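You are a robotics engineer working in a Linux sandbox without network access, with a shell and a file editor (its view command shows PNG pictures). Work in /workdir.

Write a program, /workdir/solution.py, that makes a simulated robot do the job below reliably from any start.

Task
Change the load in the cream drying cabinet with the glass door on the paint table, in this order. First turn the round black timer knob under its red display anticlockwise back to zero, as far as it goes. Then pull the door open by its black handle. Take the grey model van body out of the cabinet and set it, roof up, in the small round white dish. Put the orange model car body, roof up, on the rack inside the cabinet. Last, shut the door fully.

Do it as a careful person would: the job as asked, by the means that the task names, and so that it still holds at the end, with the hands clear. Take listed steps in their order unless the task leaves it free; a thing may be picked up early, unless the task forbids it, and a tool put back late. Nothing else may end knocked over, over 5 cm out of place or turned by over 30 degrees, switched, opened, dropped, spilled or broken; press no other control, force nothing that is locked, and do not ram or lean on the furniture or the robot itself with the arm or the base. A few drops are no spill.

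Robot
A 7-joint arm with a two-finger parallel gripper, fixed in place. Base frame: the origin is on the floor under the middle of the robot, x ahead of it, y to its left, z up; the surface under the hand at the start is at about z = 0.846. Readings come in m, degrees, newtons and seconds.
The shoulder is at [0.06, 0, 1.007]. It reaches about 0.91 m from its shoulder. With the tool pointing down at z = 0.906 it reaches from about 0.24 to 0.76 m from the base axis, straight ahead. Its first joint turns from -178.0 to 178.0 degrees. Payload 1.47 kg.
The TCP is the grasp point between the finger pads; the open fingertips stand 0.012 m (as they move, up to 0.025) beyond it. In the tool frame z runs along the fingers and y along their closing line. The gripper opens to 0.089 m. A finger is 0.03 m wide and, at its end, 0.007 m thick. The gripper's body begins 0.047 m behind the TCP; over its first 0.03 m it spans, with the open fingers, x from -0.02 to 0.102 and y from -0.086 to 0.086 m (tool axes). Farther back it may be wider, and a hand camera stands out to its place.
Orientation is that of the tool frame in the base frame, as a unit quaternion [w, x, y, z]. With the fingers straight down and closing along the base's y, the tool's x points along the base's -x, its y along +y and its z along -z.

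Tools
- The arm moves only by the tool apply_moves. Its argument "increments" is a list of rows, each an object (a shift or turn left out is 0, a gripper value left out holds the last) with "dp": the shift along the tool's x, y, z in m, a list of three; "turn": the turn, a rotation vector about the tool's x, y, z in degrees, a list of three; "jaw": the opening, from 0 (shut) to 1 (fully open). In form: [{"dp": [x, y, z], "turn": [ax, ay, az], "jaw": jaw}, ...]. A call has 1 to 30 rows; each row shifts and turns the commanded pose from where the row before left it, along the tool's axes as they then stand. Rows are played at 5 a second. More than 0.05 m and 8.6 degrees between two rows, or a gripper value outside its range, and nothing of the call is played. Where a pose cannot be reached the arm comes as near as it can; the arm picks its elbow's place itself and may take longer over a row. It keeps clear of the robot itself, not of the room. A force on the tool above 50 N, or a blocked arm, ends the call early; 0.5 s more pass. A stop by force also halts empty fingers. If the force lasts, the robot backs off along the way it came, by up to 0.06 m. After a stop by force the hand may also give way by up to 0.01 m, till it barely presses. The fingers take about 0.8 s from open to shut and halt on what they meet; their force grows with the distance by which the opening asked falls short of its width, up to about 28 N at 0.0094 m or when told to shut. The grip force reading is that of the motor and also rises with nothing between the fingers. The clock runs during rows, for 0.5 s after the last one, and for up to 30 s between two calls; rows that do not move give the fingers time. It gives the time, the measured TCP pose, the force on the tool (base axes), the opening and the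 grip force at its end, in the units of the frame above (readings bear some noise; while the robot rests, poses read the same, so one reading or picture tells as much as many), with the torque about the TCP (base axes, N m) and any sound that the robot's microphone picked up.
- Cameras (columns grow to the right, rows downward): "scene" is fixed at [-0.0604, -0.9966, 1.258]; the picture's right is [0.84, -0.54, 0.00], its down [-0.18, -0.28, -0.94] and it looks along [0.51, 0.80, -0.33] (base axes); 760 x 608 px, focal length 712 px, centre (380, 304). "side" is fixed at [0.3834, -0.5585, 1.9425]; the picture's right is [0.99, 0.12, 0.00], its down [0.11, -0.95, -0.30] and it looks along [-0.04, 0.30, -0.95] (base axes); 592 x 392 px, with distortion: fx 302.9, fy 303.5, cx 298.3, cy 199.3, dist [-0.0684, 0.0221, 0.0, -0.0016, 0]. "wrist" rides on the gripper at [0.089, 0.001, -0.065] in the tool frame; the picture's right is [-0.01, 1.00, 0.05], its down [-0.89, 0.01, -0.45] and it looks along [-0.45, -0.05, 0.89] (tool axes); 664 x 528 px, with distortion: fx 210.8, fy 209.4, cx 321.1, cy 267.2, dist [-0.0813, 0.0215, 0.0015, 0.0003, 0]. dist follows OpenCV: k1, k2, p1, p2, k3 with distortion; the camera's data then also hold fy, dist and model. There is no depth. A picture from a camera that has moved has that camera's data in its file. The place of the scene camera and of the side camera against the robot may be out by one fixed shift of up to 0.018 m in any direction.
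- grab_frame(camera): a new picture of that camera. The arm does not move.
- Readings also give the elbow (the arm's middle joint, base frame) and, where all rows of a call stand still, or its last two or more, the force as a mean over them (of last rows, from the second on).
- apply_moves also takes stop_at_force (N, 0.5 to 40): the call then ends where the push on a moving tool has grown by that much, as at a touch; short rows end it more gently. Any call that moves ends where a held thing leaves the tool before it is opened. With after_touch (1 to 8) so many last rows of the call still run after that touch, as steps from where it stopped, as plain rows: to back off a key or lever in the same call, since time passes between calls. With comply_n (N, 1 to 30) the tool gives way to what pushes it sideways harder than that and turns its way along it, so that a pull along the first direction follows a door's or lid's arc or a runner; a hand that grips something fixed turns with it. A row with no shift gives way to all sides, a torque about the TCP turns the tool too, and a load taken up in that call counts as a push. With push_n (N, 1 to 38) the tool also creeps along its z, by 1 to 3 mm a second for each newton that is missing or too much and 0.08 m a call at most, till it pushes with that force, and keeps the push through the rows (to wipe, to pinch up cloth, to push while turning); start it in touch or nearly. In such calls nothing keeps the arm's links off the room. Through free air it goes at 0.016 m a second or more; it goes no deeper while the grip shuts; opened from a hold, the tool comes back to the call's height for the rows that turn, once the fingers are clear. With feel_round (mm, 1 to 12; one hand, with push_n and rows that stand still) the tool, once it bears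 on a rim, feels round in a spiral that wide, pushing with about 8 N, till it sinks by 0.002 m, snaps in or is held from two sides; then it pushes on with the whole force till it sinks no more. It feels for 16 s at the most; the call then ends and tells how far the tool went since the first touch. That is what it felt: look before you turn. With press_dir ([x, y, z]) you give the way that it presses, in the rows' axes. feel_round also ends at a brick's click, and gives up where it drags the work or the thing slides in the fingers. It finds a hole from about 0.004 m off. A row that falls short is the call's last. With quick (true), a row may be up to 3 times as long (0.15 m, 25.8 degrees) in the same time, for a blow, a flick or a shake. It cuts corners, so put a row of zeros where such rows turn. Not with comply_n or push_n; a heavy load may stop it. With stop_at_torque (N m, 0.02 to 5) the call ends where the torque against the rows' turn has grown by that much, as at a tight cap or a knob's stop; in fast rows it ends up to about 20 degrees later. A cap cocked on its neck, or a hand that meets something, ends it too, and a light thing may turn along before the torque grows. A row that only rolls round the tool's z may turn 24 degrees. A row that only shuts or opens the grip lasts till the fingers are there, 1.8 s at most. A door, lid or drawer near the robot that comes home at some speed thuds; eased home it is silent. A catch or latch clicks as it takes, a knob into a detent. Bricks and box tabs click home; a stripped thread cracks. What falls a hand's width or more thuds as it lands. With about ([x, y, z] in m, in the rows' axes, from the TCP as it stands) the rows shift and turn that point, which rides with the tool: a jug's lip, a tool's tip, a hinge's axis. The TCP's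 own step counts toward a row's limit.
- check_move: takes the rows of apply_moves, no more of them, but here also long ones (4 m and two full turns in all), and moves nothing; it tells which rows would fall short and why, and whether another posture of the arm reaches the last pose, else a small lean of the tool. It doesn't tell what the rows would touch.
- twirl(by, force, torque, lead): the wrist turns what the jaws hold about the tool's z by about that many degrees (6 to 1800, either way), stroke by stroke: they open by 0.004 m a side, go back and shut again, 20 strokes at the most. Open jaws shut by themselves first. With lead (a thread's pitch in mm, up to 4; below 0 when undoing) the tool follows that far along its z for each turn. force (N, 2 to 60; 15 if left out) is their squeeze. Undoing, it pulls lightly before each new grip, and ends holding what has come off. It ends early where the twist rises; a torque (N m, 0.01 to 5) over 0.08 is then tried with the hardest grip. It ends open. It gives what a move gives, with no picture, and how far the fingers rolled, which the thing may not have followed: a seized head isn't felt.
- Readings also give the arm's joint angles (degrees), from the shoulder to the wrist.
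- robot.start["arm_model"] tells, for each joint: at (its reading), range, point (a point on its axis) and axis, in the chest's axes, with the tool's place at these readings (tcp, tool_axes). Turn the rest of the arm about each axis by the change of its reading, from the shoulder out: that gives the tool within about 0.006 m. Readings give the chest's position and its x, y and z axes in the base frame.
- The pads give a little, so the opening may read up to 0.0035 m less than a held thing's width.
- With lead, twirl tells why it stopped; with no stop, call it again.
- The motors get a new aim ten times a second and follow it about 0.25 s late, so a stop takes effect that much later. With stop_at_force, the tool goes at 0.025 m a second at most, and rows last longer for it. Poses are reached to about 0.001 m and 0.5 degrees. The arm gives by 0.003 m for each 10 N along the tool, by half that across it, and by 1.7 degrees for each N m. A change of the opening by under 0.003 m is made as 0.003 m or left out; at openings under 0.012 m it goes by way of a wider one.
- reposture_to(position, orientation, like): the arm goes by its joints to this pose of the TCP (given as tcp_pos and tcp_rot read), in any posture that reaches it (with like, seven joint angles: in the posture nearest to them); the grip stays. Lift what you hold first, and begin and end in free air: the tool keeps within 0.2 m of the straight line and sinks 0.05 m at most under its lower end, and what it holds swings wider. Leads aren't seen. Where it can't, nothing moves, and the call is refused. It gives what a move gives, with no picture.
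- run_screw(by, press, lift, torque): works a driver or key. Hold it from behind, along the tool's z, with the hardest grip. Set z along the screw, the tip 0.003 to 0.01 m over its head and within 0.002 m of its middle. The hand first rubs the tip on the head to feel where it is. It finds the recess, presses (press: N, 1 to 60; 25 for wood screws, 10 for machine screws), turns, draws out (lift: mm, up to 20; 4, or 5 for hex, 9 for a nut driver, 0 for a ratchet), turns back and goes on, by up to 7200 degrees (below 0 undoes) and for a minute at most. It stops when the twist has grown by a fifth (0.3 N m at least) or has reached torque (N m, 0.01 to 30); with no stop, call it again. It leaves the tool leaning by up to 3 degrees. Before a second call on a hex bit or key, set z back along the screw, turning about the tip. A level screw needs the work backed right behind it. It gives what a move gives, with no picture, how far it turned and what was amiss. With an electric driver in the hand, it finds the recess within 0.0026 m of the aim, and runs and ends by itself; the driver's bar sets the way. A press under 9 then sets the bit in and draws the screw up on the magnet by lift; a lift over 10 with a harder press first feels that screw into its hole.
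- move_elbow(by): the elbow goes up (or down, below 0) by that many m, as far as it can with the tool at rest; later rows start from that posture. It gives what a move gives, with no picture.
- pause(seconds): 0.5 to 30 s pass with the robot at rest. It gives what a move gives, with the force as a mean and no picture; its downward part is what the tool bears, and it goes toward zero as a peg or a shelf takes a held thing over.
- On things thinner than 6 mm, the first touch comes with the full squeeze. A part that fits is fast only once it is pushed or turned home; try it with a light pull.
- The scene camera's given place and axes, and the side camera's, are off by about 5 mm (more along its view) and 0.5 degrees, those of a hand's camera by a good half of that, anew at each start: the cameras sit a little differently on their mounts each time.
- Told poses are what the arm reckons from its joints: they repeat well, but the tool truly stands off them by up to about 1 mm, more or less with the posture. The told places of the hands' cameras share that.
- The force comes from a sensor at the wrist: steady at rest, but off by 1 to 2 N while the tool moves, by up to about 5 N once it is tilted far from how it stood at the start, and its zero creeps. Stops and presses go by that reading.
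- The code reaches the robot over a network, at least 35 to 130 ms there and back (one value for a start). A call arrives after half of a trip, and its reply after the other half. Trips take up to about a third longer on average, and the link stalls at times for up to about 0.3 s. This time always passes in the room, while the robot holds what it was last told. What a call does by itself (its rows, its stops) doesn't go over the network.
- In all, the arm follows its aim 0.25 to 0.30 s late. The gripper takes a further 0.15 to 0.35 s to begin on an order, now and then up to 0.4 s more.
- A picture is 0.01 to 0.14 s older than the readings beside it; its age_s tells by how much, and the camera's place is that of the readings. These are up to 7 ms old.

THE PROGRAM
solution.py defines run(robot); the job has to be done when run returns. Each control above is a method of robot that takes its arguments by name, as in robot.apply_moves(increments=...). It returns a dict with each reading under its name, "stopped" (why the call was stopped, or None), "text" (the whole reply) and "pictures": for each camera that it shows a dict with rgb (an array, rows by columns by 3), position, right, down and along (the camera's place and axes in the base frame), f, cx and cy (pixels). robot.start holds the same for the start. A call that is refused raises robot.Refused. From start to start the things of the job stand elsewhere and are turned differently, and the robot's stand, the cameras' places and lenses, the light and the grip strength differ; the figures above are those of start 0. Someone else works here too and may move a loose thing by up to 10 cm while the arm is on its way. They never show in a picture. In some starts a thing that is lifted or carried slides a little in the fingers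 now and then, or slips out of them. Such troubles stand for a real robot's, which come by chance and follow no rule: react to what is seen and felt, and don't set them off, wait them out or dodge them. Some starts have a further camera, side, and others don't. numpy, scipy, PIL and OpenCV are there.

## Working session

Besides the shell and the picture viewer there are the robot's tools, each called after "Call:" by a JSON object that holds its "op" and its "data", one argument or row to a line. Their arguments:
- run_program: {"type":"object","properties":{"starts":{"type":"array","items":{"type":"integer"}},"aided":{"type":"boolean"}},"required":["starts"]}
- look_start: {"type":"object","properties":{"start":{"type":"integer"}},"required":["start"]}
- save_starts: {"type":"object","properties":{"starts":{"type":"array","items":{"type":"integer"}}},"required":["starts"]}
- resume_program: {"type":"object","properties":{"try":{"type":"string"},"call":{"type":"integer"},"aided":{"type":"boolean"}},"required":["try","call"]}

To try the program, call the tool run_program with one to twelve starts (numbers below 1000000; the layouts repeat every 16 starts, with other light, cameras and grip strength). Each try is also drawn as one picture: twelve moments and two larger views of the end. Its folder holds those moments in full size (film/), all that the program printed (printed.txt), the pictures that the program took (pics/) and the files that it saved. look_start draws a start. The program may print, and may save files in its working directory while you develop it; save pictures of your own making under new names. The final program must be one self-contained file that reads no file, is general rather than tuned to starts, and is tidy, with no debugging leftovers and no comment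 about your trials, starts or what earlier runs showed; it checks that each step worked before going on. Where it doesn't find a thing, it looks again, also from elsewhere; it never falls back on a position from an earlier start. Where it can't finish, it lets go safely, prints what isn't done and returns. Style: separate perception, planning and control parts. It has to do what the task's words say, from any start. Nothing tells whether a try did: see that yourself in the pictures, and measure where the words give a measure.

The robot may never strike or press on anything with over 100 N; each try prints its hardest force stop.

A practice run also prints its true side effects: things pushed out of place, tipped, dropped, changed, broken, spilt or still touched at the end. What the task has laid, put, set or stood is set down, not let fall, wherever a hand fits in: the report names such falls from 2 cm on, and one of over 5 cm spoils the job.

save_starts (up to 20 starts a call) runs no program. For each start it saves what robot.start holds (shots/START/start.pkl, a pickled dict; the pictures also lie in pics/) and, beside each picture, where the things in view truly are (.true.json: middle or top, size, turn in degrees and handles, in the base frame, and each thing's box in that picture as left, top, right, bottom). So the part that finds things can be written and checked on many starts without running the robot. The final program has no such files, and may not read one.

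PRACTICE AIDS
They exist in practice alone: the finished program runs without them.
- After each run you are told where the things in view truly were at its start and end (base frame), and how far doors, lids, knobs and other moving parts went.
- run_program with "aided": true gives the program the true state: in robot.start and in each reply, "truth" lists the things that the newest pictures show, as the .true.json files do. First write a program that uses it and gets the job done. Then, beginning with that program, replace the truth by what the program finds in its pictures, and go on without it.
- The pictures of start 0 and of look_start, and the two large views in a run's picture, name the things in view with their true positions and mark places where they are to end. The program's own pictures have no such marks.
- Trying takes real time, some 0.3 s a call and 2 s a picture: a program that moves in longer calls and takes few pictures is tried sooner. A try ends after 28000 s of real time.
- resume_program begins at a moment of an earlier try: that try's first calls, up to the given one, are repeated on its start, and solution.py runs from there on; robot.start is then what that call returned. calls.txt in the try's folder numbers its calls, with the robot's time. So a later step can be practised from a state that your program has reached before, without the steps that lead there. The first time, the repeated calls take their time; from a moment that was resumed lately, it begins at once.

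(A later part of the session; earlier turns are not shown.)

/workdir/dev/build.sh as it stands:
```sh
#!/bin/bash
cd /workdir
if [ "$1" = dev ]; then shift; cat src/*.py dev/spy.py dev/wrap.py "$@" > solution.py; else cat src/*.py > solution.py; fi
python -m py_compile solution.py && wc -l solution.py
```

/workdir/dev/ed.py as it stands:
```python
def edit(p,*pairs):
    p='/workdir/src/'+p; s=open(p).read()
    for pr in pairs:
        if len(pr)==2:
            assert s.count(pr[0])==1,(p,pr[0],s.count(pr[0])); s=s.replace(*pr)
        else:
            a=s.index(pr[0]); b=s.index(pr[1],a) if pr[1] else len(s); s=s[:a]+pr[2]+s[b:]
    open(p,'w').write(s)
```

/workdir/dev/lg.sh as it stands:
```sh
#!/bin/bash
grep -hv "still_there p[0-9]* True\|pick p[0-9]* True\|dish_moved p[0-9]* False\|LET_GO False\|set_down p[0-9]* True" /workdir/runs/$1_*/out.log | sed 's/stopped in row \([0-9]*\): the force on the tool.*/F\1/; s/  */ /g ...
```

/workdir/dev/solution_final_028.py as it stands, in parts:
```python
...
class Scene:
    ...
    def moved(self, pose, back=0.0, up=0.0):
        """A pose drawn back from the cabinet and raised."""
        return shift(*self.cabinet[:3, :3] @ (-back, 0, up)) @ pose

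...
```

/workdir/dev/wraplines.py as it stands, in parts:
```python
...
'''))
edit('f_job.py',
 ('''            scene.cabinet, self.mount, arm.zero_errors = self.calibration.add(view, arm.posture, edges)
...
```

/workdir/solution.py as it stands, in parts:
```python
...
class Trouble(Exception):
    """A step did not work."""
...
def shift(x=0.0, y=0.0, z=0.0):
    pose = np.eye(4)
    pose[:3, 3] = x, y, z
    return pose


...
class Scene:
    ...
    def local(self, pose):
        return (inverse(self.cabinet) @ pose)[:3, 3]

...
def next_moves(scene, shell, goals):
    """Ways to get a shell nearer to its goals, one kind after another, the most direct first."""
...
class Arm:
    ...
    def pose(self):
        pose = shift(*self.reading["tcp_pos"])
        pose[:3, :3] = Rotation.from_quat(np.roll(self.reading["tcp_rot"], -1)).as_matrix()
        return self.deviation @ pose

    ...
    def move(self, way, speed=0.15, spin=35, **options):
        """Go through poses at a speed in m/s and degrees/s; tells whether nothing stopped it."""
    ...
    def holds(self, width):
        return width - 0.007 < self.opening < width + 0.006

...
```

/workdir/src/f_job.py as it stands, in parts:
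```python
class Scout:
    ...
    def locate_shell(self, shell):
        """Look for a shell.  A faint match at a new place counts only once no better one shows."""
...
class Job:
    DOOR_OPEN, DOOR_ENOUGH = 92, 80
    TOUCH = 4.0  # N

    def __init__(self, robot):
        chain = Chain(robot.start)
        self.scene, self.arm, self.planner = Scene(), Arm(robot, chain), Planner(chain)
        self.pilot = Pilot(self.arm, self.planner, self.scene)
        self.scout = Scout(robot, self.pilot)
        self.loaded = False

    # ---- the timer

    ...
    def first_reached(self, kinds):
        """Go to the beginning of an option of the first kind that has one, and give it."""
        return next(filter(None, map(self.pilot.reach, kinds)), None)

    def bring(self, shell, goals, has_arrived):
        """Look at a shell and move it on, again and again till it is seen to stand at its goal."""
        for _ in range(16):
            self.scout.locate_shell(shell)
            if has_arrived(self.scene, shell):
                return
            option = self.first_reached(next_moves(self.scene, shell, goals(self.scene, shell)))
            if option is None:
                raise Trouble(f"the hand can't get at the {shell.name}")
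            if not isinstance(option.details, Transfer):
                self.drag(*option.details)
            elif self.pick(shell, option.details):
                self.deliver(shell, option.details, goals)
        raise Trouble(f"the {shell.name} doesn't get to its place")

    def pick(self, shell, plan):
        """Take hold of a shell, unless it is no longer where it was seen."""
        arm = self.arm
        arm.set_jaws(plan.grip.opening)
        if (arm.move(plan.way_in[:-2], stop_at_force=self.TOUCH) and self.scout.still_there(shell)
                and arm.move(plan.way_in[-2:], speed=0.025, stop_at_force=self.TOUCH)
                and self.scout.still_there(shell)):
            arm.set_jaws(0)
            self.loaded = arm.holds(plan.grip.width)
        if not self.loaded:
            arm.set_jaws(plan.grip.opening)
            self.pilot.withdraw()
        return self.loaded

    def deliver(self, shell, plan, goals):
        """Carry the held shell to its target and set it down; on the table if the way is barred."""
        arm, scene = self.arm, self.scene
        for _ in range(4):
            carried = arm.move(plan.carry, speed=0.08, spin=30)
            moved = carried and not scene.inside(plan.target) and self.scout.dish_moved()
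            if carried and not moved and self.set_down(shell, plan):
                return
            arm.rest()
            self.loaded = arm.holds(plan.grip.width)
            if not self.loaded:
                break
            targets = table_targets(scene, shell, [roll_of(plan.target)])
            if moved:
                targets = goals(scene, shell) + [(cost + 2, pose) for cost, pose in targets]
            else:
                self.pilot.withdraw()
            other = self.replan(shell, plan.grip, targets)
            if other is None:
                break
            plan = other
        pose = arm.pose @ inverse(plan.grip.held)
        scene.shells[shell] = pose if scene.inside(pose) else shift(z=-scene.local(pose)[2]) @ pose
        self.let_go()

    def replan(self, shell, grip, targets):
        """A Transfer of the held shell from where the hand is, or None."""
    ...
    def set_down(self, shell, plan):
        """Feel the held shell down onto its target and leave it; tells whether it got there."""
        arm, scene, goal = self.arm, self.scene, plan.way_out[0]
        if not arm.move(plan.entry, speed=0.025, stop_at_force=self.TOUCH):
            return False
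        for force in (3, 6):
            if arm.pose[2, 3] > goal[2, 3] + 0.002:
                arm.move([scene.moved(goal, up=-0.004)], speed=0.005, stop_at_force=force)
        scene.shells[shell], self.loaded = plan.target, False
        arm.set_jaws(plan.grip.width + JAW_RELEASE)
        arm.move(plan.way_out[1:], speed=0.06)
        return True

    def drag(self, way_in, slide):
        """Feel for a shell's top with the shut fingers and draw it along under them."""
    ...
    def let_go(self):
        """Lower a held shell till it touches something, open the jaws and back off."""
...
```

```bash
cd /workdir && python - <<'EOF'
import sys; sys.path.insert(0,'dev')
from ed import edit
edit('f_job.py',("        for _ in range(16):\n            self.scout.locate_shell(shell)","        for _ in range(30):\n            self.scout.locate_shell(shell)"))
EOF
dev/build.sh dev
```

```text
2088 solution.py
```

Call:
{"op": "run_program", "data": {
  "starts": [412,401,408,413],
  "aided": true
}}

```text
start 412: the program ran to its end; ended at 364 s after 162 calls; force stops 0; side effects: none; picture: runs/036_start412/film.png
truly, at the start (base frame, m): drying cabinet timer middle [0.631, -0.153, 0.973], turned to 60.0 degrees (shut 0.0, open 100.0); drying cabinet door middle [0.615, 0.017, 0.978], turned to 12.5 degrees (shut 0.0, open 110.0); primed van body shell middle [0.69, -0.022, 0.941], turned -4.0 degrees; decal dish middle [0.528, -0.359, 0.869], turned -146.0 degrees; wagon body shell middle [0.332, -0.206, 0.863], turned -172.0 degrees; measuring jug middle [0.501, -0.587, 0.926], turned -98.0 degrees; ultrasonic start button middle [0.62, -0.443, 0.898], slid to -0.0 (shut 0.0, open 0.002)
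truly, at the end (base frame, m): drying cabinet timer middle [0.631, -0.153, 0.973], turned to 0.0 degrees (shut 0.0, open 100.0); drying cabinet door middle [0.643, 0.013, 0.978], turned to 0.0 degrees (shut 0.0, open 110.0); primed van body shell middle [0.53, -0.36, 0.871], turned -25.0 degrees; decal dish middle [0.528, -0.359, 0.869], turned -146.0 degrees; wagon body shell middle [0.742, -0.006, 0.937], turned -4.0 degrees; drying cabinet rack top [0.742, 0.004, 0.927], turned -94.0 degrees; drying cabinet middle [0.759, -0.038, 0.971], turned -94.0 degrees; drying cabinet start button middle [0.636, -0.171, 0.903], slid to -0.0 (shut 0.0, open 0.002); paint jar middle [0.883, -0.153, 1.3], turned -47.0 degrees; paint jar middle [0.897, -0.049, 1.3], turned -93.0 degrees; paint jar cap middle [0.883, -0.153, 1.324], turned -47.0 degrees; paint jar middle [0.899, -0.103, 1.3], turned -107.0 degrees; paint jar middle [0.885, -0.205, 1.3], turned -102.0 degrees; paint jar cap middle [0.897, -0.049, 1.324], turned -93.0 degrees; drying cabinet plug middle [0.915, -0.18, 1.154], turned -94.0 degrees; paint jar cap middle [0.899, -0.103, 1.324], turned -107.0 degrees
truly, parts that move: drying cabinet timer turns from 0 (shut) to 100 (open) degrees: 60 at the start, -0 to 60 on the way, 0 at the end; drying cabinet door turns from 0 (shut) to 110 (open) degrees: 12.5 at the start, -0 to 92.1 on the way, 0 at the end; ultrasonic start button slides from 0 (shut) to 2 (open) mm: -0 at the start, -0 to -0 on the way, -0 at the end; drying cabinet start button slides from 0 (shut) to 2 (open) mm: -0 at the start, -0 to -0 on the way, -0 at the end; tank relief valve slides from 0 (shut) to 8 (open) mm: -0 at the start, -0 to -0 on the way, -0 at the end; compressor switch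 turns from -12 (shut) to 12 (open) degrees: -12 at the start, -12 to -12 on the way, -12 at the end; compressor fan turns from 0 (shut) to 360 (open) degrees: 0 at the start, 0 to 0 on the way, 0 at the end
cpu 64 pics 34 MB 364

start 401: the program ran to its end; ended at 507 s after 229 calls; force stops 0; side effects: none; picture: runs/036_start401/film.png
truly, at the start (base frame, m): drying cabinet timer middle [0.655, -0.033, 0.975], turned to 60.0 degrees (shut 0.0, open 100.0); drying cabinet door middle [0.618, 0.133, 0.98], turned to 11.3 degrees (shut 0.0, open 110.0); primed van body shell middle [0.695, 0.105, 0.943], turned 4.0 degrees; decal dish middle [0.54, -0.302, 0.871], turned 177.0 degrees; wagon body shell middle [0.398, -0.045, 0.865], turned 155.0 degrees; drying cabinet rack top [0.742, 0.138, 0.929], turned -86.0 degrees
truly, at the end (base frame, m): drying cabinet timer middle [0.655, -0.033, 0.975], turned to 0.0 degrees (shut 0.0, open 100.0); drying cabinet door middle [0.643, 0.133, 0.98], turned to 0.0 degrees (shut 0.0, open 110.0); primed van body shell middle [0.54, -0.303, 0.873], turned 24.0 degrees; decal dish middle [0.54, -0.302, 0.871], turned 177.0 degrees; wagon body shell middle [0.743, 0.128, 0.939], turned -176.0 degrees; drying cabinet middle [0.765, 0.1, 0.973], turned -86.0 degrees; drying cabinet start button middle [0.663, -0.05, 0.905], slid to -0.0 (shut 0.0, open 0.002); paint jar middle [0.906, 0.003, 1.302], turned -67.0 degrees; paint jar cap middle [0.906, 0.003, 1.326], turned -67.0 degrees; paint jar middle [0.908, 0.108, 1.302], turned -74.0 degrees; paint jar middle [0.914, -0.047, 1.302], turned -94.0 degrees; drying cabinet plug middle [0.94, -0.018, 1.156], turned -86.0 degrees; paint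 jar middle [0.921, 0.058, 1.302], turned -70.0 degrees; paint jar cap middle [0.908, 0.108, 1.326], turned -74.0 degrees; paint jar cap middle [0.914, -0.047, 1.326], turned -94.0 degrees; paint jar cap middle [0.921, 0.058, 1.326], turned -70.0 degrees
truly, parts that move: drying cabinet timer turns from 0 (shut) to 100 (open) degrees: 60 at the start, -0 to 60 on the way, 0 at the end; drying cabinet door turns from 0 (shut) to 110 (open) degrees: 11.3 at the start, -0 to 92.5 on the way, 0 at the end; drying cabinet start button slides from 0 (shut) to 2 (open) mm: -0 at the start, -0 to -0 on the way, -0 at the end; ultrasonic start button slides from 0 (shut) to 2 (open) mm: -0 at the start, -0 to -0 on the way, -0 at the end; tank relief valve slides from 0 (shut) to 8 (open) mm: -0 at the start, -0 to -0 on the way, -0 at the end
cpu 115 pics 42 MB 534

start 408: the program ran to its end; ended at 367 s after 171 calls; force stops 0; side effects: none; picture: runs/036_start408/film.png
truly, at the start (base frame, m): drying cabinet timer middle [0.469, 0.4, 0.964], turned to 60.0 degrees (shut 0.0, open 100.0); drying cabinet door middle [0.346, 0.513, 0.969], turned to 0.0 degrees (shut 0.0, open 110.0); primed van body shell middle [0.403, 0.528, 0.932], turned 47.0 degrees; decal dish middle [0.598, 0.17, 0.859], turned -129.0 degrees; wagon body shell middle [0.394, 0.136, 0.854], turned -52.0 degrees; drying cabinet rack top [0.416, 0.585, 0.918], turned -43.0 degrees; bare race car body shell middle [-0.065, 0.568, 0.851], turned 67.0 degrees; bare coupe body shell middle [-0.137, 0.608, 0.853], turned 57.0 degrees
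truly, at the end (base frame, m): drying cabinet timer middle [0.469, 0.4, 0.964], turned to 0.0 degrees (shut 0.0, open 100.0); drying cabinet door middle [0.346, 0.513, 0.969], turned to 0.0 degrees (shut 0.0, open 110.0); primed van body shell middle [0.601, 0.17, 0.862], turned 28.0 degrees; decal dish middle [0.598, 0.17, 0.859], turned -129.0 degrees; wagon body shell middle [0.423, 0.577, 0.928], turned 48.0 degrees; drying cabinet rack top [0.416, 0.585, 0.918], turned -43.0 degrees; drying cabinet middle [0.459, 0.572, 0.962], turned -43.0 degrees; drying cabinet start button middle [0.486, 0.393, 0.894], slid to -0.0 (shut 0.0, open 0.002); paint jar middle [0.593, 0.637, 1.291], turned -68.0 degrees; paint jar middle [0.629, 0.601, 1.291], turned -38.0 degrees; paint jar cap middle [0.593, 0.637, 1.314], turned -68.0 degrees; paint jar cap middle [0.629, 0.601, 1.314], turned -38.0 degrees; drying cabinet plug middle [0.667, 0.605, 1.144], turned -43.0 degrees; paint jar middle [0.512, 0.704, 1.291], turned -29.0 degrees; paint jar middle [0.562, 0.682, 1.291], turned -24.0 degrees; paint jar middle [0.671, 0.572, 1.291], turned -25.0 degrees
truly, parts that move: drying cabinet timer turns from 0 (shut) to 100 (open) degrees: 60 at the start, -0 to 60 on the way, 0 at the end; drying cabinet door turns from 0 (shut) to 110 (open) degrees: 0 at the start, 0 to 92 on the way, 0 at the end; drying cabinet start button slides from 0 (shut) to 2 (open) mm: -0 at the start, -0 to -0 on the way, -0 at the end; tank relief valve slides from 0 (shut) to 8 (open) mm: -0 at the start, -0 to -0 on the way, -0 at the end; ultrasonic start button slides from 0 (shut) to 2 (open) mm: -0 at the start, -0 to -0 on the way, -0 at the end; compressor switch turns from -12 (shut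) to 12 (open) degrees: -12 at the start, -12 to -12 on the way, -12 at the end
cpu 59 pics 34 MB 359

start 413: the program ran to its end; ended at 384 s after 174 calls; force stops 0; side effects: none; picture: runs/036_start413/film.png
truly, at the start (base frame, m): drying cabinet timer middle [0.283, -0.604, 0.963], turned to 60.0 degrees (shut 0.0, open 100.0); drying cabinet door middle [0.399, -0.479, 0.968], turned to 11.8 degrees (shut 0.0, open 110.0); primed van body shell middle [0.42, -0.56, 0.931], turned -52.0 degrees; decal dish middle [0.021, -0.554, 0.858], turned -108.0 degrees; wagon body shell middle [0.068, -0.414, 0.852], turned 37.0 degrees; drying cabinet rack top [0.474, -0.581, 0.917], turned -142.0 degrees
truly, at the end (base frame, m): drying cabinet timer middle [0.283, -0.604, 0.963], turned to 0.1 degrees (shut 0.0, open 100.0); drying cabinet door middle [0.414, -0.501, 0.968], turned to 0.0 degrees (shut 0.0, open 110.0); primed van body shell middle [0.02, -0.554, 0.861], turned -131.0 degrees; decal dish middle [0.021, -0.554, 0.858], turned -108.0 degrees; wagon body shell middle [0.455, -0.571, 0.926], turned 128.0 degrees; drying cabinet rack top [0.474, -0.581, 0.917], turned -142.0 degrees; drying cabinet middle [0.455, -0.621, 0.96], turned -142.0 degrees; drying cabinet start button middle [0.274, -0.62, 0.893], slid to -0.0 (shut 0.0, open 0.002); paint jar middle [0.502, -0.767, 1.29], turned -149.0 degrees; paint jar middle [0.576, -0.695, 1.29], turned -168.0 degrees; paint jar middle [0.46, -0.797, 1.29], turned -128.0 degrees; paint jar middle [0.547, -0.736, 1.29], turned -160.0 degrees; paint jar cap middle [0.502, -0.767, 1.313], turned -149.0 degrees; paint jar cap middle [0.576, -0.695, 1.313], turned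 -168.0 degrees; paint jar cap middle [0.46, -0.797, 1.313], turned -128.0 degrees; drying cabinet plug middle [0.455, -0.832, 1.143], turned -142.0 degrees
truly, parts that move: drying cabinet timer turns from 0 (shut) to 100 (open) degrees: 60 at the start, 0 to 60.1 on the way, 0.1 at the end; drying cabinet door turns from 0 (shut) to 110 (open) degrees: 11.8 at the start, -0 to 92.2 on the way, 0 at the end; drying cabinet start button slides from 0 (shut) to 2 (open) mm: -0 at the start, -0 to -0 on the way, -0 at the end; tank relief valve slides from 0 (shut) to 8 (open) mm: -0 at the start, -0 to -0 on the way, -0 at the end; ultrasonic start button slides from 0 (shut) to 2 (open) mm: -0 at the start, -0 to -0 on the way, -0 at the end; airbrush trigger slides from 0 (shut) to 4 (open) mm: -0 at the start, -0 to -0 on the way, -0 at the end; compressor switch turns from -12 (shut) to 12 (open) degrees: -12 at the start, -12 to -12 on the way, -12 at the end; compressor fan turns from 0 (shut) to 360 (open) degrees: 0 at the start, 0 to 0 on the way, 0 at the end
cpu 69 pics 34 MB 387
```

```bash
cd /workdir && dev/lg.sh 036 | grep -v -E "^(locate_door|knob_setting|turn_knob|lead_handle)" | cut -c1-220
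```

```text
 #6 reposture_to REFUSED [-34. -22. -1. 92. -0. 110. 146.] [-72. -55. 38. 111. 51. 87. 149.] it found no way there; nothing; #7 reposture_to REFUSED [-34. -22. -1. 92. -0. 110. 146.] [-67. -44. 13. 101. 36. 120. 137.] it
 r1.02 2;survey p8 dish [-0.143 -0.261 0. ] car [-0.267 0.006 0.009] yaw 152 roll 0 up 1.00 ERR [-0.1 0.1 0. ] 0 tilt 0
 #41 reposture_to REFUSED [ 97. -44. -81. 56. -45. 114. -149.] [ 90. -61. -66. 87. 32. 46. -107.] it found no way there; nothing;knob_setting p9 62.0 60.0
 #49 click ; #50 click ;turn_knob p9 True
 r1.02 2;locate_shell p14 van [0.04 0.135 0.088] yaw 0 roll 0 up 1.00 ERR [-0.5 -0.3 0.7] 0 tilt 0
PICK #87 van pitch 41 w 0.03 cost 0.34 to [-0.144 -0.261 0.018]
 #95 stopped in row 18: the held thing left the tool; the commanded pose is ; r0.95 2;locate_shell p18 van [-0.085 0.057 0.014] yaw 15 roll 0 up 1.00 ERR [-0.3 -0.2 1. ] 0 tilt 0
PICK #109 van pitch 65 w 0.03 cost 0.00 to [-0.143 -0.261 0.018]
 #120 F15; r0.74 2;locate_shell p23 van [-0.144 -0.261 0.018] yaw 19 roll 0 up 1.00 ERR [-0.1 0.2 0.9] -1 tilt 0
 r0.95 2;locate_shell p25 car [-0.266 0.007 0.009] yaw 151 roll 0 up 1.00 ERR [0.4 0. 0.4] -0 tilt 0
 reach False 0 0s;PICK #138 car pitch 52 w 0.029 cost 0.48 to [0.027 0.155 0.084]
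 #145 stopped in row 6: the held thing left the tool; the commanded pose is ; r0.97 2;locate_shell p29 car [-0.26 -0.007 0.009] yaw 142 roll 0 up 1.00 ERR [-0.2 0.2 0.3] -1 tilt 0
 reach False 0 0s;PICK #163 car pitch 52 w 0.029 cost 0.48 to [0.027 0.155 0.084]
 #172 F11; r0.76 2;locate_shell p33 car [0.028 0.155 0.084] yaw -180 roll 0 up 1.00 ERR [0. 0.2 0.2] 0 tilt 0
PICK #184 car pitch 22 w 0.029 cost 0.00 to [0.09 0.155 0.084]
 #194 F10; r0.95 2;locate_shell p37 car [0.091 0.155 0.084] yaw -180 roll 0 up 1.00 ERR [1.4 0.3 0.2] 0 tilt 0
 r0.86 2;locate_shell p39 van [-0.143 -0.26 0.018] yaw 19 roll 0 up 1.00 ERR [-0.1 1.3 0.7] -1 tilt 0
 #224 F15;lead_handle p40 True 0.5
locate_cabinet p6 ERR [ 0.3 -0.2 0.7 -0.4] door -1.5 0.0
 r0.78 2;survey p8 dish [-0.09 -0.252 0. ] car [-0.254 -0.125 0.009] yaw -99 roll 0 up 1.00 ERR [-0.4 -0.7 -0.9] -0 tilt 0
 #38 click ; #39 stopped in row 11: the torque grew by the amount asked; the commanded click ;turn_knob p9 True
 r1.05 2;locate_shell p14 van [0.039 0.134 0.088] yaw -1 roll 0 up 1.00 ERR [-0.7 -2. 0.1] -1 tilt 0
PICK #70 van pitch 41 w 0.03 cost 0.34 to [-0.09 -0.252 0.018]
 #83 F14; r0.87 2;locate_shell p19 van [-0.088 -0.253 0.018] yaw -18 roll 0 up 1.00 ERR [-0.6 -0.6 0.1] 1 tilt 0
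 r0.96 2;locate_shell p21 car [-0.254 -0.125 0.009] yaw -99 roll 0 up 1.00 ERR [-0.2 -0.5 -0.4] 0 tilt 0
 reach False 0 0s;PICK #108 car pitch 47 w 0.029 cost 0.34 to [0.027 0.155 0.084]
 #117 F12; r0.89 2;locate_shell p25 car [0.029 0.153 0.084] yaw -2 roll 0 up 1.00 ERR [ 0.2 -0.7 -0.3] -1 tilt 0
PICK #127 car pitch 22 w 0.029 cost 0.00 to [0.09 0.155 0.084]
 #137 F12; r0.78 2;locate_shell p29 car [0.09 0.154 0.084] yaw 0 roll 0 up 1.00 ERR [ 0.7 -1. -0.3] -1 tilt 0
 r0.85 2;locate_shell p31 van [-0.088 -0.254 0.018] yaw -19 roll 0 up 1.00 ERR [ 0.1 -1.2 0.2] -0 tilt 0
 #166 F15;lead_handle p32 True 0.0
locate_cabinet p6 ERR [ 0.4 0.2 0.6 -0.1] door 12.2 12.5
 r1.0 2;survey p8 dish [-0.097 -0.214 0. ] car [-0.304 -0.076 0.009] yaw -168 roll 0 up 1.00 ERR [ 0.1 -1.1 -0.1] -0 tilt 0
 #34 click ; #35 click ;turn_knob p9 True
 r0.88 2;locate_shell p14 van [0.039 0.135 0.088] yaw 0 roll 0 up 1.00 ERR [-0.6 -0.8 1. ] -0 tilt 0
PICK #70 van pitch 41 w 0.03 cost 0.34 to [-0.096 -0.213 0.017]
 #83 F14; r0.98 2;locate_shell p19 van [-0.095 -0.214 0.018] yaw -22 roll 0 up 1.00 ERR [-0.1 -1.2 1.1] -1 tilt 0
 r0.85 2;locate_shell p21 car [-0.303 -0.076 0.009] yaw -168 roll 0 up 1.00 ERR [ 0. -1.3 0.6] -1 tilt 0
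 reach False 0 0s;PICK #99 car pitch 47 w 0.029 cost 0.34 to [0.027 0.155 0.084]
 #109 F8; r0.68 2;locate_shell p25 car [0.028 0.154 0.084] yaw -1 roll 0 up 1.00 ERR [-0.3 -0.8 0.4] -0 tilt 0
PICK #123 car pitch 22 w 0.029 cost 0.00 to [0.09 0.155 0.084]
 #133 F10; r0.77 2;locate_shell p29 car [0.092 0.155 0.084] yaw 0 roll 0 up 1.00 ERR [ 0.9 -0.5 0.4] -0 tilt 0
 r0.96 2;locate_shell p31 van [-0.095 -0.214 0.018] yaw -22 roll 0 up 1.00 ERR [-0.3 -0.9 0.9] -1 tilt 0
 #157 F16;lead_handle p32 True 0.0
 #9 reposture_to REFUSED [-71. -28. 1. 115. 9. 63. 163.] [-100. -54. 27. 121. 28. 57. 152.] it found no way there; nothing;locate_cabinet p6 ERR [ 0.1 -0.6 1. -0.2] door 11.7 11.8
 r0.99 2;survey p8 dish [-0.211 -0.176 0. ] car [-0.292 -0.053 0.009] yaw 88 roll 0 up 1.00 ERR [ 0.4 -0.5 0.7] -0 tilt 0
 #35 click ; #36 stopped in row 14: the torque grew by the amount asked; the commanded click ; #37 stopped in row 5: the torque grew by the amount asked; the commanded p ; #38 stopped in row 3: the torque grew by the amo
 r0.97 2;locate_shell p14 van [0.039 0.135 0.088] yaw -0 roll 0 up 1.00 ERR [-0.9 -0.2 0.5] -0 tilt 0
PICK #71 van pitch 41 w 0.03 cost 0.34 to [-0.21 -0.176 0.018]
 #84 F14; r0.98 2;locate_shell p19 van [-0.211 -0.177 0.018] yaw -79 roll 0 up 1.00 ERR [0.2 0.4 0.5] 1 tilt 0
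 r1.04 2;locate_shell p21 car [-0.292 -0.053 0.009] yaw 88 roll 0 up 1.00 ERR [-0.1 0.1 0.9] -0 tilt 0
 reach False 0 0s;PICK #105 car pitch 52 w 0.029 cost 0.48 to [0.027 0.155 0.084]
 #114 F11; r0.76 2;locate_shell p25 car [0.027 0.156 0.084] yaw -179 roll 0 up 1.00 ERR [0.3 0.8 0.8] 1 tilt 0
PICK #132 car pitch 30 w 0.029 cost 0.18 to [0.07 0.155 0.084]
 #142 F12; r0.73 2;locate_shell p29 car [0.071 0.155 0.084] yaw -180 roll 0 up 1.00 ERR [0.8 0.4 0.8] 0 tilt 0
 r0.99 2;locate_shell p31 van [-0.211 -0.176 0.018] yaw -79 roll 0 up 1.00 ERR [0.2 0.9 0.3] -0 tilt 0
 #169 F15;lead_handle p32 True 0.0
```

```bash
cd /workdir && sed -n 60,300p src/d_steps.py
```

```text
    """A way to hold a shell."""
    cost: float
    pick: np.ndarray  # the tool's pose as the jaws shut
    held: np.ndarray  # the tool's pose in the shell's frame once they have
    width: float
    opening: float


@dataclass
class Transfer:
    """A shell's move: the tool's ways to it, with it in free air and close in, and away from it."""
    grip: Grip
    target: np.ndarray
    way_in: list
    carry: list
    entry: list
    way_out: list


def pinch(width, pitch, offset, height):
    """The tool's pose against a shell's foot, with the pads' lowest corner at a height."""
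    slant = np.radians(pitch)
    ahead = fingertip(width) * np.cos(slant) - FINGER_HALF_WIDTH * np.cos(slant) * np.sin(slant)
    return shift(-offset - ahead, 0, height + pad_reach(width, 90 - pitch)) @ aimed(0, pitch)


def foot(shell, pose):
    """The frame under a shell's middle, x along its length, and its width and height as it lies."""
    across, up = section(shell, roll_of(pose))
    return pose @ turn(x=-roll_of(pose)) @ shift(z=up.min()), np.ptp(across), np.ptp(up)


def flank_grips(shell, pose):
    """Grips across a shell.  If it lies askew or leans, the jaws turn it square as they shut."""
    base, span, top = foot(shell, pose)
    square = resting(shell, np.eye(4), 0, 0, 0, 0, roll_of(pose, 90))
    width = foot(shell, square)[1]
    heights = [height for height in (0.004, 0.011) if height < top - 0.014]
    for end, skew, pitch, offset, height in product(
            (0, 180), (0, -18, 18, -34, 34), (22, 30, 38, 41, 44, 47, 52, 65, 90),
            (0, 0.009, 0.017, 0.024), heights):
        hold = pinch(width, pitch, offset, height)
        pick = base @ turn(z=end) @ shift(-offset) @ turn(z=skew) @ shift(offset) @ hold
        yield Grip(20 * offset + abs(skew) / 20, pick, inverse(square) @ turn(z=end) @ hold,
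                   width, span + 0.018 + abs(skew) * 0.0006)


def top_grips(shell, pose):
    """Grips from above on a shell that stands on end, the hand leaning to either side."""
    for roll in (0, 180):
        for grip in flank_grips(shell, pose @ turn(x=roll)):
            if grip.pick[2, 2] < -0.8:
                yield replace(grip, held=turn(x=roll) @ grip.held)


def end_grips(shell, pose):
    """Grips from nose to tail, with which a shell can be rolled over."""
    for side, pitch, offset in product((-90, 90), (22, 35, 50, 60, 75, 90, 110, 125, 140),
                                       (0, -0.005, 0.005, -0.01, 0.01)):
        pick = foot(shell, pose)[0] @ turn(z=side) @ pinch(shell.size[0], pitch, offset, 0.003)
        yield Grip(50 * abs(offset), pick, inverse(pose) @ pick, shell.size[0], JAW_MAX)


def way_from(scene, tool, pose):
    """The tool's way from a resting shell into free air: up, or along it and out of the doorway."""
    if not scene.inside(pose):
        return [tool, scene.moved(tool, up=0.012), scene.moved(tool, up=0.05)]
    along = scene.cabinet @ turn(z=wrap(heading(pose[:, 0]) - heading(scene.cabinet[:, 0]), 90))
    lifted = scene.moved(tool, up=0.007)
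    clear = shift(*-0.055 * along[:3, 0]) @ lifted
    return [tool, lifted, clear, scene.moved(clear, scene.local(pose)[0] + 0.015)]


def way_cost(scene, shell, way, opening):
    """How cramped a way is for the hand; infinite where it would touch something."""
    if hand_clearance(scene.supports(), way, opening) < 0.0018:
        return np.inf
    gap = hand_clearance(scene.things([shell]), way[:2], opening)
    if gap > 0.003:
        gap = hand_clearance(scene.things([shell]), way, opening)
    return 1.5 * crampedness(gap, 0.012) if gap > 0.003 else np.inf


def carry_way(scene, shell, grip, leave, goal):
    """A low way, off the table's edge, on which the hand and its load touch nothing, or None."""
    load, blocks = apply(inverse(grip.held), shell_corners(shell)), scene.blocks([shell])

    def gap(way):
        tools = np.array(subdivide(way, 0.01, 5))
        return min(clearance(blocks, place_all(tools, load), 0).min(),
                   hand_clearance(blocks, way, grip.width))

    inward = TABLE_EDGE + 0.09 - scene.local(leave[-1])[0]
    if inward > 0 and gap([leave[1], scene.moved(leave[-1], -inward)]) > 0.01:
        leave = leave[:2] + [scene.moved(leave[-1], -inward)]
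    lowest = min(leave[-1][2, 3], goal[2, 3])
    for rise, back in product((0, 0.04), (0, 0.04, 0.09)):
        across = [scene.moved(pose, back, lowest + rise - pose[2, 3]) for pose in (leave[-1], goal)]
        if gap(leave[-1:] + across + [goal]) > 0.01:
            return leave[1:] + across + [goal]
    return None


def delivery_options(scene, shell, starts, targets):
    """Ways to set a shell down at one of the targets, given as (cost, pose).

    The starts are (cost, grip, the tool's way from where it holds the shell into free air)."""
    pairs, options = [], []
    for cost, grip, leave in starts:
        if len(pairs) > 150 or (len(pairs) > 20 and grip.cost > 0.8):
            break
        for extra, target in targets:
            arrive = way_from(scene, target @ grip.held, target)
            swing = np.linalg.norm(step_between(leave[0], arrive[0])[1])
            total = cost + extra + swing / 400 + way_cost(
                scene, shell, arrive, min(grip.width + JAW_RELEASE, JAW_MAX))
            if np.isfinite(total):
                pairs.append((total, grip, target, leave, arrive))
    for cost, grip, target, leave, arrive in sorted(pairs, key=lambda pair: pair[0])[:60]:
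        if (scene.inside(leave[0] @ inverse(grip.held)) and scene.inside(target)
                and np.isfinite(way_cost(scene, shell, [leave[1], arrive[1]], grip.width))):
            carry, entry = leave[1:2], arrive[1:2]
        else:
            carry, entry = carry_way(scene, shell, grip, leave, arrive[-1]), arrive[-2:0:-1]
        if carry:
            options.append(Option(cost, leave[::-1] + carry + entry + arrive, scene.blocks([shell]),
                                  Transfer(grip, target, leave[::-1], carry, entry, arrive)))
    return options


def transfer_options(scene, shell, grips, targets):
    """Ways to take a shell with one of the grips and move it to one of the targets."""
    pose = scene.shells[shell]

    def starts():
        for grip in sorted(grips(shell, pose), key=lambda grip: grip.cost):
            leave = way_from(scene, grip.pick, pose)
            if hand_clearance([shell_block(shell, pose)], leave, grip.opening) > 0:
                cost = grip.cost + way_cost(scene, shell, leave, grip.opening)
                if np.isfinite(cost) and all(
                        hand_clearance(scene.things([shell]), [grip.pick], opening) > 0.002
                        for opening in np.arange(grip.width, grip.opening, 0.012)):
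                    yield cost, grip, leave

    def elsewhere(target):
        return (apart(target, pose) > 0.02 or abs(target[:3, 0] @ pose[:3, 0]) < 0.95
                or target[2, :3] @ pose[2, :3] < 0.99)

    return delivery_options(scene, shell, starts(),
                            [pair for pair in targets if elsewhere(pair[1])])


def drag_options(scene, shell):
    """Ways to set the shut fingertips on a shell and draw it to where there is more room."""
    pose, options = scene.shells[shell], []
    x, y, _ = scene.local(pose)
    if scene.inside(pose):
        goal, pitches = (0.065, np.clip(y, 0.125, 0.2)), (10, 18, 26)
    elif apart(pose, scene.dish) < DISH_RADIUS:
        goal, pitches = scene.local(scene.dish)[:2], (70, 90)
    else:
        goal, pitches = (-0.17, 0.1), (50, 70)
    slide = scene.cabinet[:3, :2] @ np.clip(np.subtract(goal, (x, y)), -0.06, 0.06)
    if np.linalg.norm(slide) < 0.008 or abs(pose[2, 0]) > 0.5:
        return []
    (base, _, top), blocks = foot(shell, pose), scene.blocks([shell])
    corners = np.array(list(product((-0.015, 0.015), (-0.007, 0.007), [fingertip(0)])))
    for offset, azimuth, pitch, roll in product((-0.012, 0.004), range(-36, 37, 12), pitches,
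                                                range(0, 360, 30)):
        axes = aimed(heading(scene.cabinet[:, 0]) + azimuth, pitch) @ turn(z=roll)
        heights = apply(axes, corners)[:, 2]
        lowest = corners[heights < heights.min() + 1e-4].mean(axis=0)
        touch = shift(*apply(base, (offset, 0, top))) @ axes @ shift(*-lowest)
        if hand_clearance(blocks, [touch], 0) < 0.003:
            continue
        way_in = way_from(scene, touch, pose)[::-1]
        way = way_in + way_from(scene, shift(*slide) @ touch, shift(*slide) @ pose)
        gap = min(hand_clearance(blocks, way, 0), hand_clearance(blocks, way[:1], JAW_TRAVEL))
        if gap > 0.003:
            options.append(Option(crampedness(gap, 0.012), way, blocks, (way_in, slide)))
    return options


def dish_targets(scene, shell):
    return [(0.0, resting(shell, scene.dish, 0, 0, DISH_FLOOR, yaw)) for yaw in range(0, 360, 20)]


def rack_targets(scene, shell, depths=(0.09, 0.08, 0.07)):
    return [(0.15 * rank, resting(shell, scene.cabinet, depth, RACK_MIDDLE - 0.01, RACK_TOP, yaw))
            for (rank, depth), yaw in product(enumerate(depths), (0, 180))]


def table_targets(scene, shell, rolls):
    """Free places on the table; best are those in front of the doorway and in line with it."""
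    grid = [(x, y) for y in (0.13, 0.05, -0.05, -0.15) for x in (-0.15, -0.21)]
    grid += [(x, y) for x in (-0.18, -0.25, -0.11) for y in (0.18, 0.09, 0, -0.1, -0.22)]
    places = [(x, y) for x, y in grid if clearance(
        scene.things([shell]), apply(scene.cabinet, [(x, y, 0.015)]), 0.065) > 0]
    choices = product(enumerate(places[:3]), range(0, 360, 45), rolls)
    return [(0.1 * rank + abs(wrap(yaw, 180)) / 60,
             resting(shell, scene.cabinet, x, y, 0, yaw, roll))
            for (rank, (x, y)), yaw, roll in choices]


def next_moves(scene, shell, goals):
    """Ways to get a shell nearer to its goals, one kind after another, the most direct first."""
    pose, move = scene.shells[shell], partial(transfer_options, scene, shell)
    roll, inside = roll_of(pose, 90), scene.inside(pose)
    if roll:
        # From its roof it is rolled onto its side; from there so far that it settles upright.
        rolls = (shell.lean, -shell.lean) if abs(roll) == 180 else [np.copysign(32, roll)]
        yield move(end_grips, table_targets(scene, shell, rolls))
    else:
        yield move(flank_grips, goals)
        if inside != scene.inside(goals[0][1]):
            yield move(flank_grips, rack_targets(scene, shell, (0.04, 0.033, 0.027)))
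    if inside:
        yield drag_options(scene, shell)
    for grips in (flank_grips, end_grips):
        yield move(grips, table_targets(scene, shell, [roll]))
    if on_end(pose):
        # It is turned so that its roof faces away from the cabinet, to be laid down next.
        tilt = tilting(shell, -90 * np.sign(pose[2, 0]))
        turned = [(cost, place @ tilt) for cost, place in table_targets(scene, shell, [0])]
        yield move(top_grips, [(cost, place) for cost, place in turned
                               if place[:, 2] @ scene.cabinet[:, 0] < 0.1])
    elif not inside:
        yield drag_options(scene, shell)


def stands_in_dish(scene, shell):
    pose = scene.shells[shell]
    corners = apply(inverse(scene.dish) @ pose, shell_corners(shell))
    return pose[2, 2] > 0.99 and np.hypot(*corners[:, :2].T).max() < DISH_RADIUS


def stands_on_rack(scene, shell):
    pose = scene.shells[shell]
    corners = apply(inverse(scene.cabinet) @ pose, shell_corners(shell))
    return pose[2, 2] > 0.99 and scene.inside(pose) and corners[:, 0].min() > RACK_FRONT + 0.01
```

```bash
cd /workdir && cat src/e_ctrl.py; grep -h "held thing left" runs/0{0,1,2,3}*/out.log 2>/dev/null | cut -c1-40 | tr '\n' ';'
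```

```text
# =============================================================================
# Control
# =============================================================================

class Arm:
    """The robot's controls in terms of poses, and its latest readings."""

    def __init__(self, robot, chain):
        self.robot, self.chain = robot, chain
        self.reading = robot.start
        self.zero_errors = np.zeros(7)
        self.aim = self.pose  # the commanded pose, from which the next rows count
        self.clicks = 0

    @property
    def deviation(self):
        return self.chain.deviation(self.posture[None], self.zero_errors)[0]

    @property
    def pose(self):
        pose = shift(*self.reading["tcp_pos"])
        pose[:3, :3] = Rotation.from_quat(np.roll(self.reading["tcp_rot"], -1)).as_matrix()
        return self.deviation @ pose

    @property
    def posture(self):
        return np.radians(self.reading["joint angles"])

    @property
    def opening(self):
        return self.reading["grip_width"]

    @property
    def squeezing(self):
        return self.reading["finger_force"] > 5

    def play(self, rows, **options):
        """Play one call's rows; tells whether all of them ran in full."""
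        self.reading = self.robot.apply_moves(increments=rows, **options)
        whole = not self.reading["stopped"] and "out of reach" not in self.reading["text"]
        self.clicks += "click" in str(self.reading.get("heard"))
        for row in rows:
            self.aim = self.aim @ shift(*row.get("dp", ())) @ turn(*row.get("turn", ()))
        if not whole or "comply_n" in options:
            self.aim = self.pose
        return whole

    def move(self, way, speed=0.15, spin=35, **options):
        """Go through poses at a speed in m/s and degrees/s; tells whether nothing stopped it."""
        poses = subdivide([self.aim] + list(way), speed / 5, spin / 5)
        steps = [step_between(start, end) for start, end in zip(poses, poses[1:])]
        rows = [{"dp": move.tolist(), "turn": angle.tolist()} for move, angle in steps
                if np.linalg.norm(move) > 1e-6 or np.linalg.norm(angle) > 1e-4]
        return all(self.play(rows[first:first + 30], **options)
                   for first in range(0, len(rows), 30))

    def set_jaws(self, opening):
        if self.squeezing or abs(opening - self.opening) > 0.003:
            self.play([{"jaw": float(np.clip(opening / JAW_MAX, 0, 1))}, {}, {}])

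    def holds(self, width):
        return width - 0.007 < self.opening < width + 0.006

    def rest(self):
        """Come to rest in free air, and count the next rows from where the tool then is."""
        self.reading = self.robot.pause(seconds=0.5)
        self.aim = self.pose

    def take_posture(self, posture, like=None):
        """Go by the joints to a posture; tells whether the robot did."""
        pose = self.chain.forward(posture[None])[0][0]
        try:
            self.reading = self.robot.reposture_to(
                position=pose[:3, 3].tolist(),
                orientation=np.roll(Rotation.from_matrix(pose[:3, :3]).as_quat(), 1).tolist(),
                like=np.degrees(posture if like is None else like).tolist())
        except self.robot.Refused:
            return False
        self.aim = self.pose if self.reading["stopped"] else self.deviation @ pose
        return not self.reading["stopped"]


class Pilot:
    """Brings the empty hand through free air to where a step begins."""

    def __init__(self, arm, planner, scene):
        self.arm, self.planner, self.scene = arm, planner, scene

    def reach(self, options):
        """Go to the beginning of the best option and give it, or None if none can be done."""
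        arm, failed = self.arm, []
        arm.set_jaws(JAW_TRAVEL)
        for _ in range(6):
            choice = self.planner.choose(self.scene, arm.aim, arm.posture, options, failed)
            if choice is None:
                return None
            option, approach = choice
            if approach.posture is not None and not self.change_posture(option, approach):
                failed.append(approach.posture)
            elif arm.move(approach.way):
                return option
            else:
                option.cost += 0.5
                self.withdraw()
        return None

    def return_to(self, option):
        """Go back to where an option begins, if the hand has left; tells whether it is there."""
        return apart(self.arm.aim, option.way[0]) < 0.005 or self.reach([option]) is not None

    def change_posture(self, option, approach):
        """Rise to a perch and take the approach's posture; tells whether the way is then open."""
        arm, planner, blocks = self.arm, self.planner, self.scene.blocks()
        self.rise()
        legs = planner.route(arm.posture, approach.posture, blocks)
        if legs is None or not all(arm.take_posture(leg) for leg in legs):
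            return False
        like = approach.posture
        for _ in range(3):
            cost, there = planner.follow(arm.posture[None], approach.way, blocks)
            if np.isfinite(cost[0] + planner.follow(there, option.way, option.blocks)[0][0]):
                return True
            like = like + approach.posture - arm.posture
            if not arm.take_posture(approach.posture, like):
                break
        return False

    def rise(self):
        """Go up above everything, if the arm's posture allows it."""
        for way in self.planner.ascents(self.scene, self.arm.aim):
            if self.planner.can_follow(self.arm.posture, way, self.scene.blocks()):
                self.arm.move(way[1:])
                return

    def withdraw(self):
        """Back the hand out of wherever it has stopped, by the roomiest short way."""
        arm, scene, pose = self.arm, self.scene, self.arm.aim
        ways = [[scene.moved(pose, up=0.05)], [pose @ shift(z=-0.05)],
                [scene.moved(pose, 0.04, 0.01)]]
        depth, _, height = scene.local(pose)
        if depth > -0.07 and height > RACK_TOP:
            ways = [[scene.moved(pose, up=up), scene.moved(pose, depth + 0.1, up)]
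                    for up in (0.005, 0)]
        room = [hand_clearance(scene.blocks(list(scene.shells)),
                               subdivide([pose] + way, 0.01, 5)[2:], arm.opening) for way in ways]
        arm.move(ways[int(np.argmax(np.minimum(room, 0.004)))], speed=0.06)


  #119 stopped in row 7: the held thing ;  #72 stopped in row 23: the held thing ;  #174 stopped in row 7: the held thing ;  #70 stopped in row 11: the held thing ;  #121 stopped in row 21: the held thing;  #114 stopped in row 4: the held thing ;  #80 stopped in row 11: the held thing ;  #141 stopped in row 13: the held thing;  #76 stopped in row 9: the held thing l;  #122 stopped in row 6: the held thing ;  #80 stopped in row 9: the held thing l;  #95 stopped in row 18: the held thing ;  #145 stopped in row 6: the held thing ;
```

```bash
cd /workdir && cp -r src src_bak4 && python - <<'EOF'
import sys; sys.path.insert(0,'dev')
from ed import edit
edit('f_job.py',
("    def bring(self, shell, goals, has_arrived):","    def pick(self, shell, plan):",'''    def bring(self, shell, goals, has_arrived):
        """Look at a shell and move it on, again and again till it is seen to stand at its goal.

        If it has fallen there, it is taken up and set down anew, provided the hand gets at it."""
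        scene, left_at = self.scene, -np.inf
        for _ in range(30):
            self.scout.locate_shell(shell)
            arrived = has_arrived(scene, shell)
            if arrived and left_at < scene.shells[shell][2, 3] + self.FALL:
                return
            option = self.first_reached(next_moves(scene, shell, goals(scene, shell)))
            if option is None:
                if arrived:
                    return
                raise Trouble(f"the hand can't get at the {shell.name}")
            if not isinstance(option.details, Transfer):
                self.drag(*option.details)
            elif self.pick(shell, option.details):
                left_at = self.deliver(shell, option.details, goals)
        raise Trouble(f"the {shell.name} doesn't get to its place")

'''),
('''        """Carry the held shell to its target and set it down; on the table if the way is barred."""
''','''        """Carry the held shell to its target and set it down; on the table if the way is barred.

        Gives the height at which it left the hand."""
'''),
('''            if carried and not moved and self.set_down(shell, plan):
                return
''','''            if carried and not moved and self.set_down(shell, plan):
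                return plan.target[2, 3]
'''),
('''            if not self.loaded:
                break
            targets =''','''            if not self.loaded:
                print(f"The {shell.name} has slipped out of the fingers; looking for it.")
                break
            targets ='''),
('''shift(z=-scene.local(pose)[2]) @ pose
        self.let_go()
''','''shift(z=-scene.local(pose)[2]) @ pose
        self.let_go()
        return pose[2, 3]
'''),
('''        if not arm.move(plan.entry, speed=0.025, stop_at_force=self.TOUCH):
            return False
''','''        if not (arm.holds(plan.grip.width)
                and arm.move(plan.entry, speed=0.025, stop_at_force=self.TOUCH)):
            return False
'''),
('''    TOUCH = 4.0  # N
''','''    TOUCH = 4.0  # N
    FALL = 0.012  # a shell that leaves the hand higher than this above its rest has fallen
'''))
EOF
dev/build.sh; awk 'length>100' solution.py; ls dev/r*.py; cat dev/drop.py; cat $(ls -t dev/r[0-9]*.py | head -1); sed -n 1,60p runs/036_start412/out.log | grep -n -E "PICK|locate_shell"; awk '$1>=56 && $1<=84' runs/036_start412/calls.txt | tr '\n' ';'
```

```text
2017 solution.py
dev/r1.py
dev/r2.py
dev/r3.py
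dev/r4.py
dev/r5.py
dev/r6.py
dev/r7.py
dev/res.py

def droppers(job,seed,n,where):
    rng=np.random.default_rng(seed); left=[n]; deliver=job.deliver
    def d(shell,plan,goals):
        if left[0] and plan.grip.width<.05 and roll_of(plan.target)==0 and where(job,plan,rng):
            left[0]-=1; a=job.arm; sc=job.scene
            pose=a.pose@inverse(plan.grip.held); print('DROP',sc.local(pose).round(3)); a.set_jaws(.05); job.loaded=False
            sc.shells[shell]=pose if sc.inside(pose) else shift(z=-sc.local(pose)[2])@pose; job.let_go()
        else: deliver(shell,plan,goals)
    job.deliver=d; return left
def rim(job,plan,rng):
    sc=job.scene
    if sc.inside(plan.target): return False
    job.arm.move(plan.carry[:3] if sc.inside(sc.shells[VAN]) else plan.carry[:2],speed=.08)
    a=rng.uniform(0,7); r=rng.uniform(.03,.06); p=job.arm.aim@inverse(plan.grip.held)
    g=sc.dish[:3,3]+(r*np.cos(a),r*np.sin(a),.068); job.arm.move([shift(*g-p[:3,3])@job.arm.aim],speed=.08); return True
def van_drops(job,seed,n):
    left=droppers(job,seed,n,rim)
    while left[0]:
        k=left[0]; job.bring(VAN,dish_targets,lambda sc,sh:left[0]<k and stands_in_dish(sc,sh) or (left[0]<k-2))
    job.unload_van()
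def doorway(us):
    us=list(us)
    def where(job,plan,rng):
        sc=job.scene; way=subdivide([job.arm.aim]+plan.carry+plan.entry,.004,2); L=[sc.local(p@inverse(plan.grip.held)) for p in way]
        ks=[k for k in range(len(L)-1) if (L[k][0]-us[0])*(L[k+1][0]-us[0])<=0 and L[k][2]>RACK_TOP]
        if not ks: return False
        us.pop(0); job.arm.move(way[1:ks[-1]:3]+[way[ks[-1]]],speed=.08); return True
    return where
def door_drops(job,shell,us):
    left=droppers(job,0,len(us),doorway(us))
    while left[0]:
        k=left[0]; job.bring(shell,dish_targets if job.scene.inside(job.scene.shells.get(shell,job.scene.cabinet@shift(.1,.1,.1))) else rack_targets,lambda sc,sh:left[0]<k)
def _run(robot):
    job=restore(robot,'018_start322',58); sc=job.scene; a=job.arm
    job.bring(VAN,lambda s,sh:rack_targets(s,sh,(.078,)),lambda s,sh:s.local(s.shells[sh])[0]>.06)
    p=sc.shells[VAN]; sc.shells[VAN]=sc.moved(p,-.06); O=drag_options(sc,VAN); sc.shells[VAN]=p
    o=job.pilot.reach([Option(x.cost,x.way[::-1],x.blocks,(x.way[::-1][:4],-x.details[1])) for x in O])
    job.drag(*o.details); job.unload_van()
13:locate_shell p14 van [0.039 0.135 0.088] yaw 0 roll 0 up 1.00 ERR [-0.6 -0.8  1. ] -0 tilt 0
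14:PICK #70 van pitch 41 w 0.03 cost 0.34 to [-0.096 -0.213  0.017]
22:locate_shell p19 van [-0.095 -0.214  0.018] yaw -22 roll 0 up 1.00 ERR [-0.1 -1.2  1.1] -1 tilt 0
24:locate_shell p21 car [-0.303 -0.076  0.009] yaw -168 roll 0 up 1.00 ERR [ 0.  -1.3  0.6] -1 tilt 0
26:PICK #99 car pitch 47 w 0.029 cost 0.34 to [0.027 0.155 0.084]
33:locate_shell p25 car [0.028 0.154 0.084] yaw -1 roll 0 up 1.00 ERR [-0.3 -0.8  0.4] -0 tilt 0
34:PICK #123 car pitch 22 w 0.029 cost 0.00 to [0.09  0.155 0.084]
41:locate_shell p29 car [0.092 0.155 0.084] yaw 0 roll 0 up 1.00 ERR [ 0.9 -0.5  0.4] -0 tilt 0
43:locate_shell p31 van [-0.095 -0.214  0.018] yaw -22 roll 0 up 1.00 ERR [-0.3 -0.9  0.9] -1 tilt 0
56 108.5 s reposture_to;57 110.0 s reposture_to;58 111.7 s reposture_to;59 113.2 s reposture_to;60 115.8 s apply_moves;61 116.9 s pause;62 117.0 s grab_frame;63 123.8 s apply_moves;64 124.8 s pause;65 124.9 s grab_frame;66 137.3 s apply_moves;67 141.0 s reposture_to;68 143.6 s reposture_to;69 146.8 s reposture_to;70 149.3 s apply_moves;71 152.8 s apply_moves;72 153.8 s pause;73 153.9 s grab_frame;74 158.1 s apply_moves;75 159.1 s pause;76 159.4 s grab_frame;77 161.7 s apply_moves;78 168.3 s apply_moves;79 169.4 s apply_moves;80 170.5 s pause;81 170.6 s grab_frame;82 173.2 s apply_moves;83 176.6 s apply_moves;84 178.2 s apply_moves;
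```

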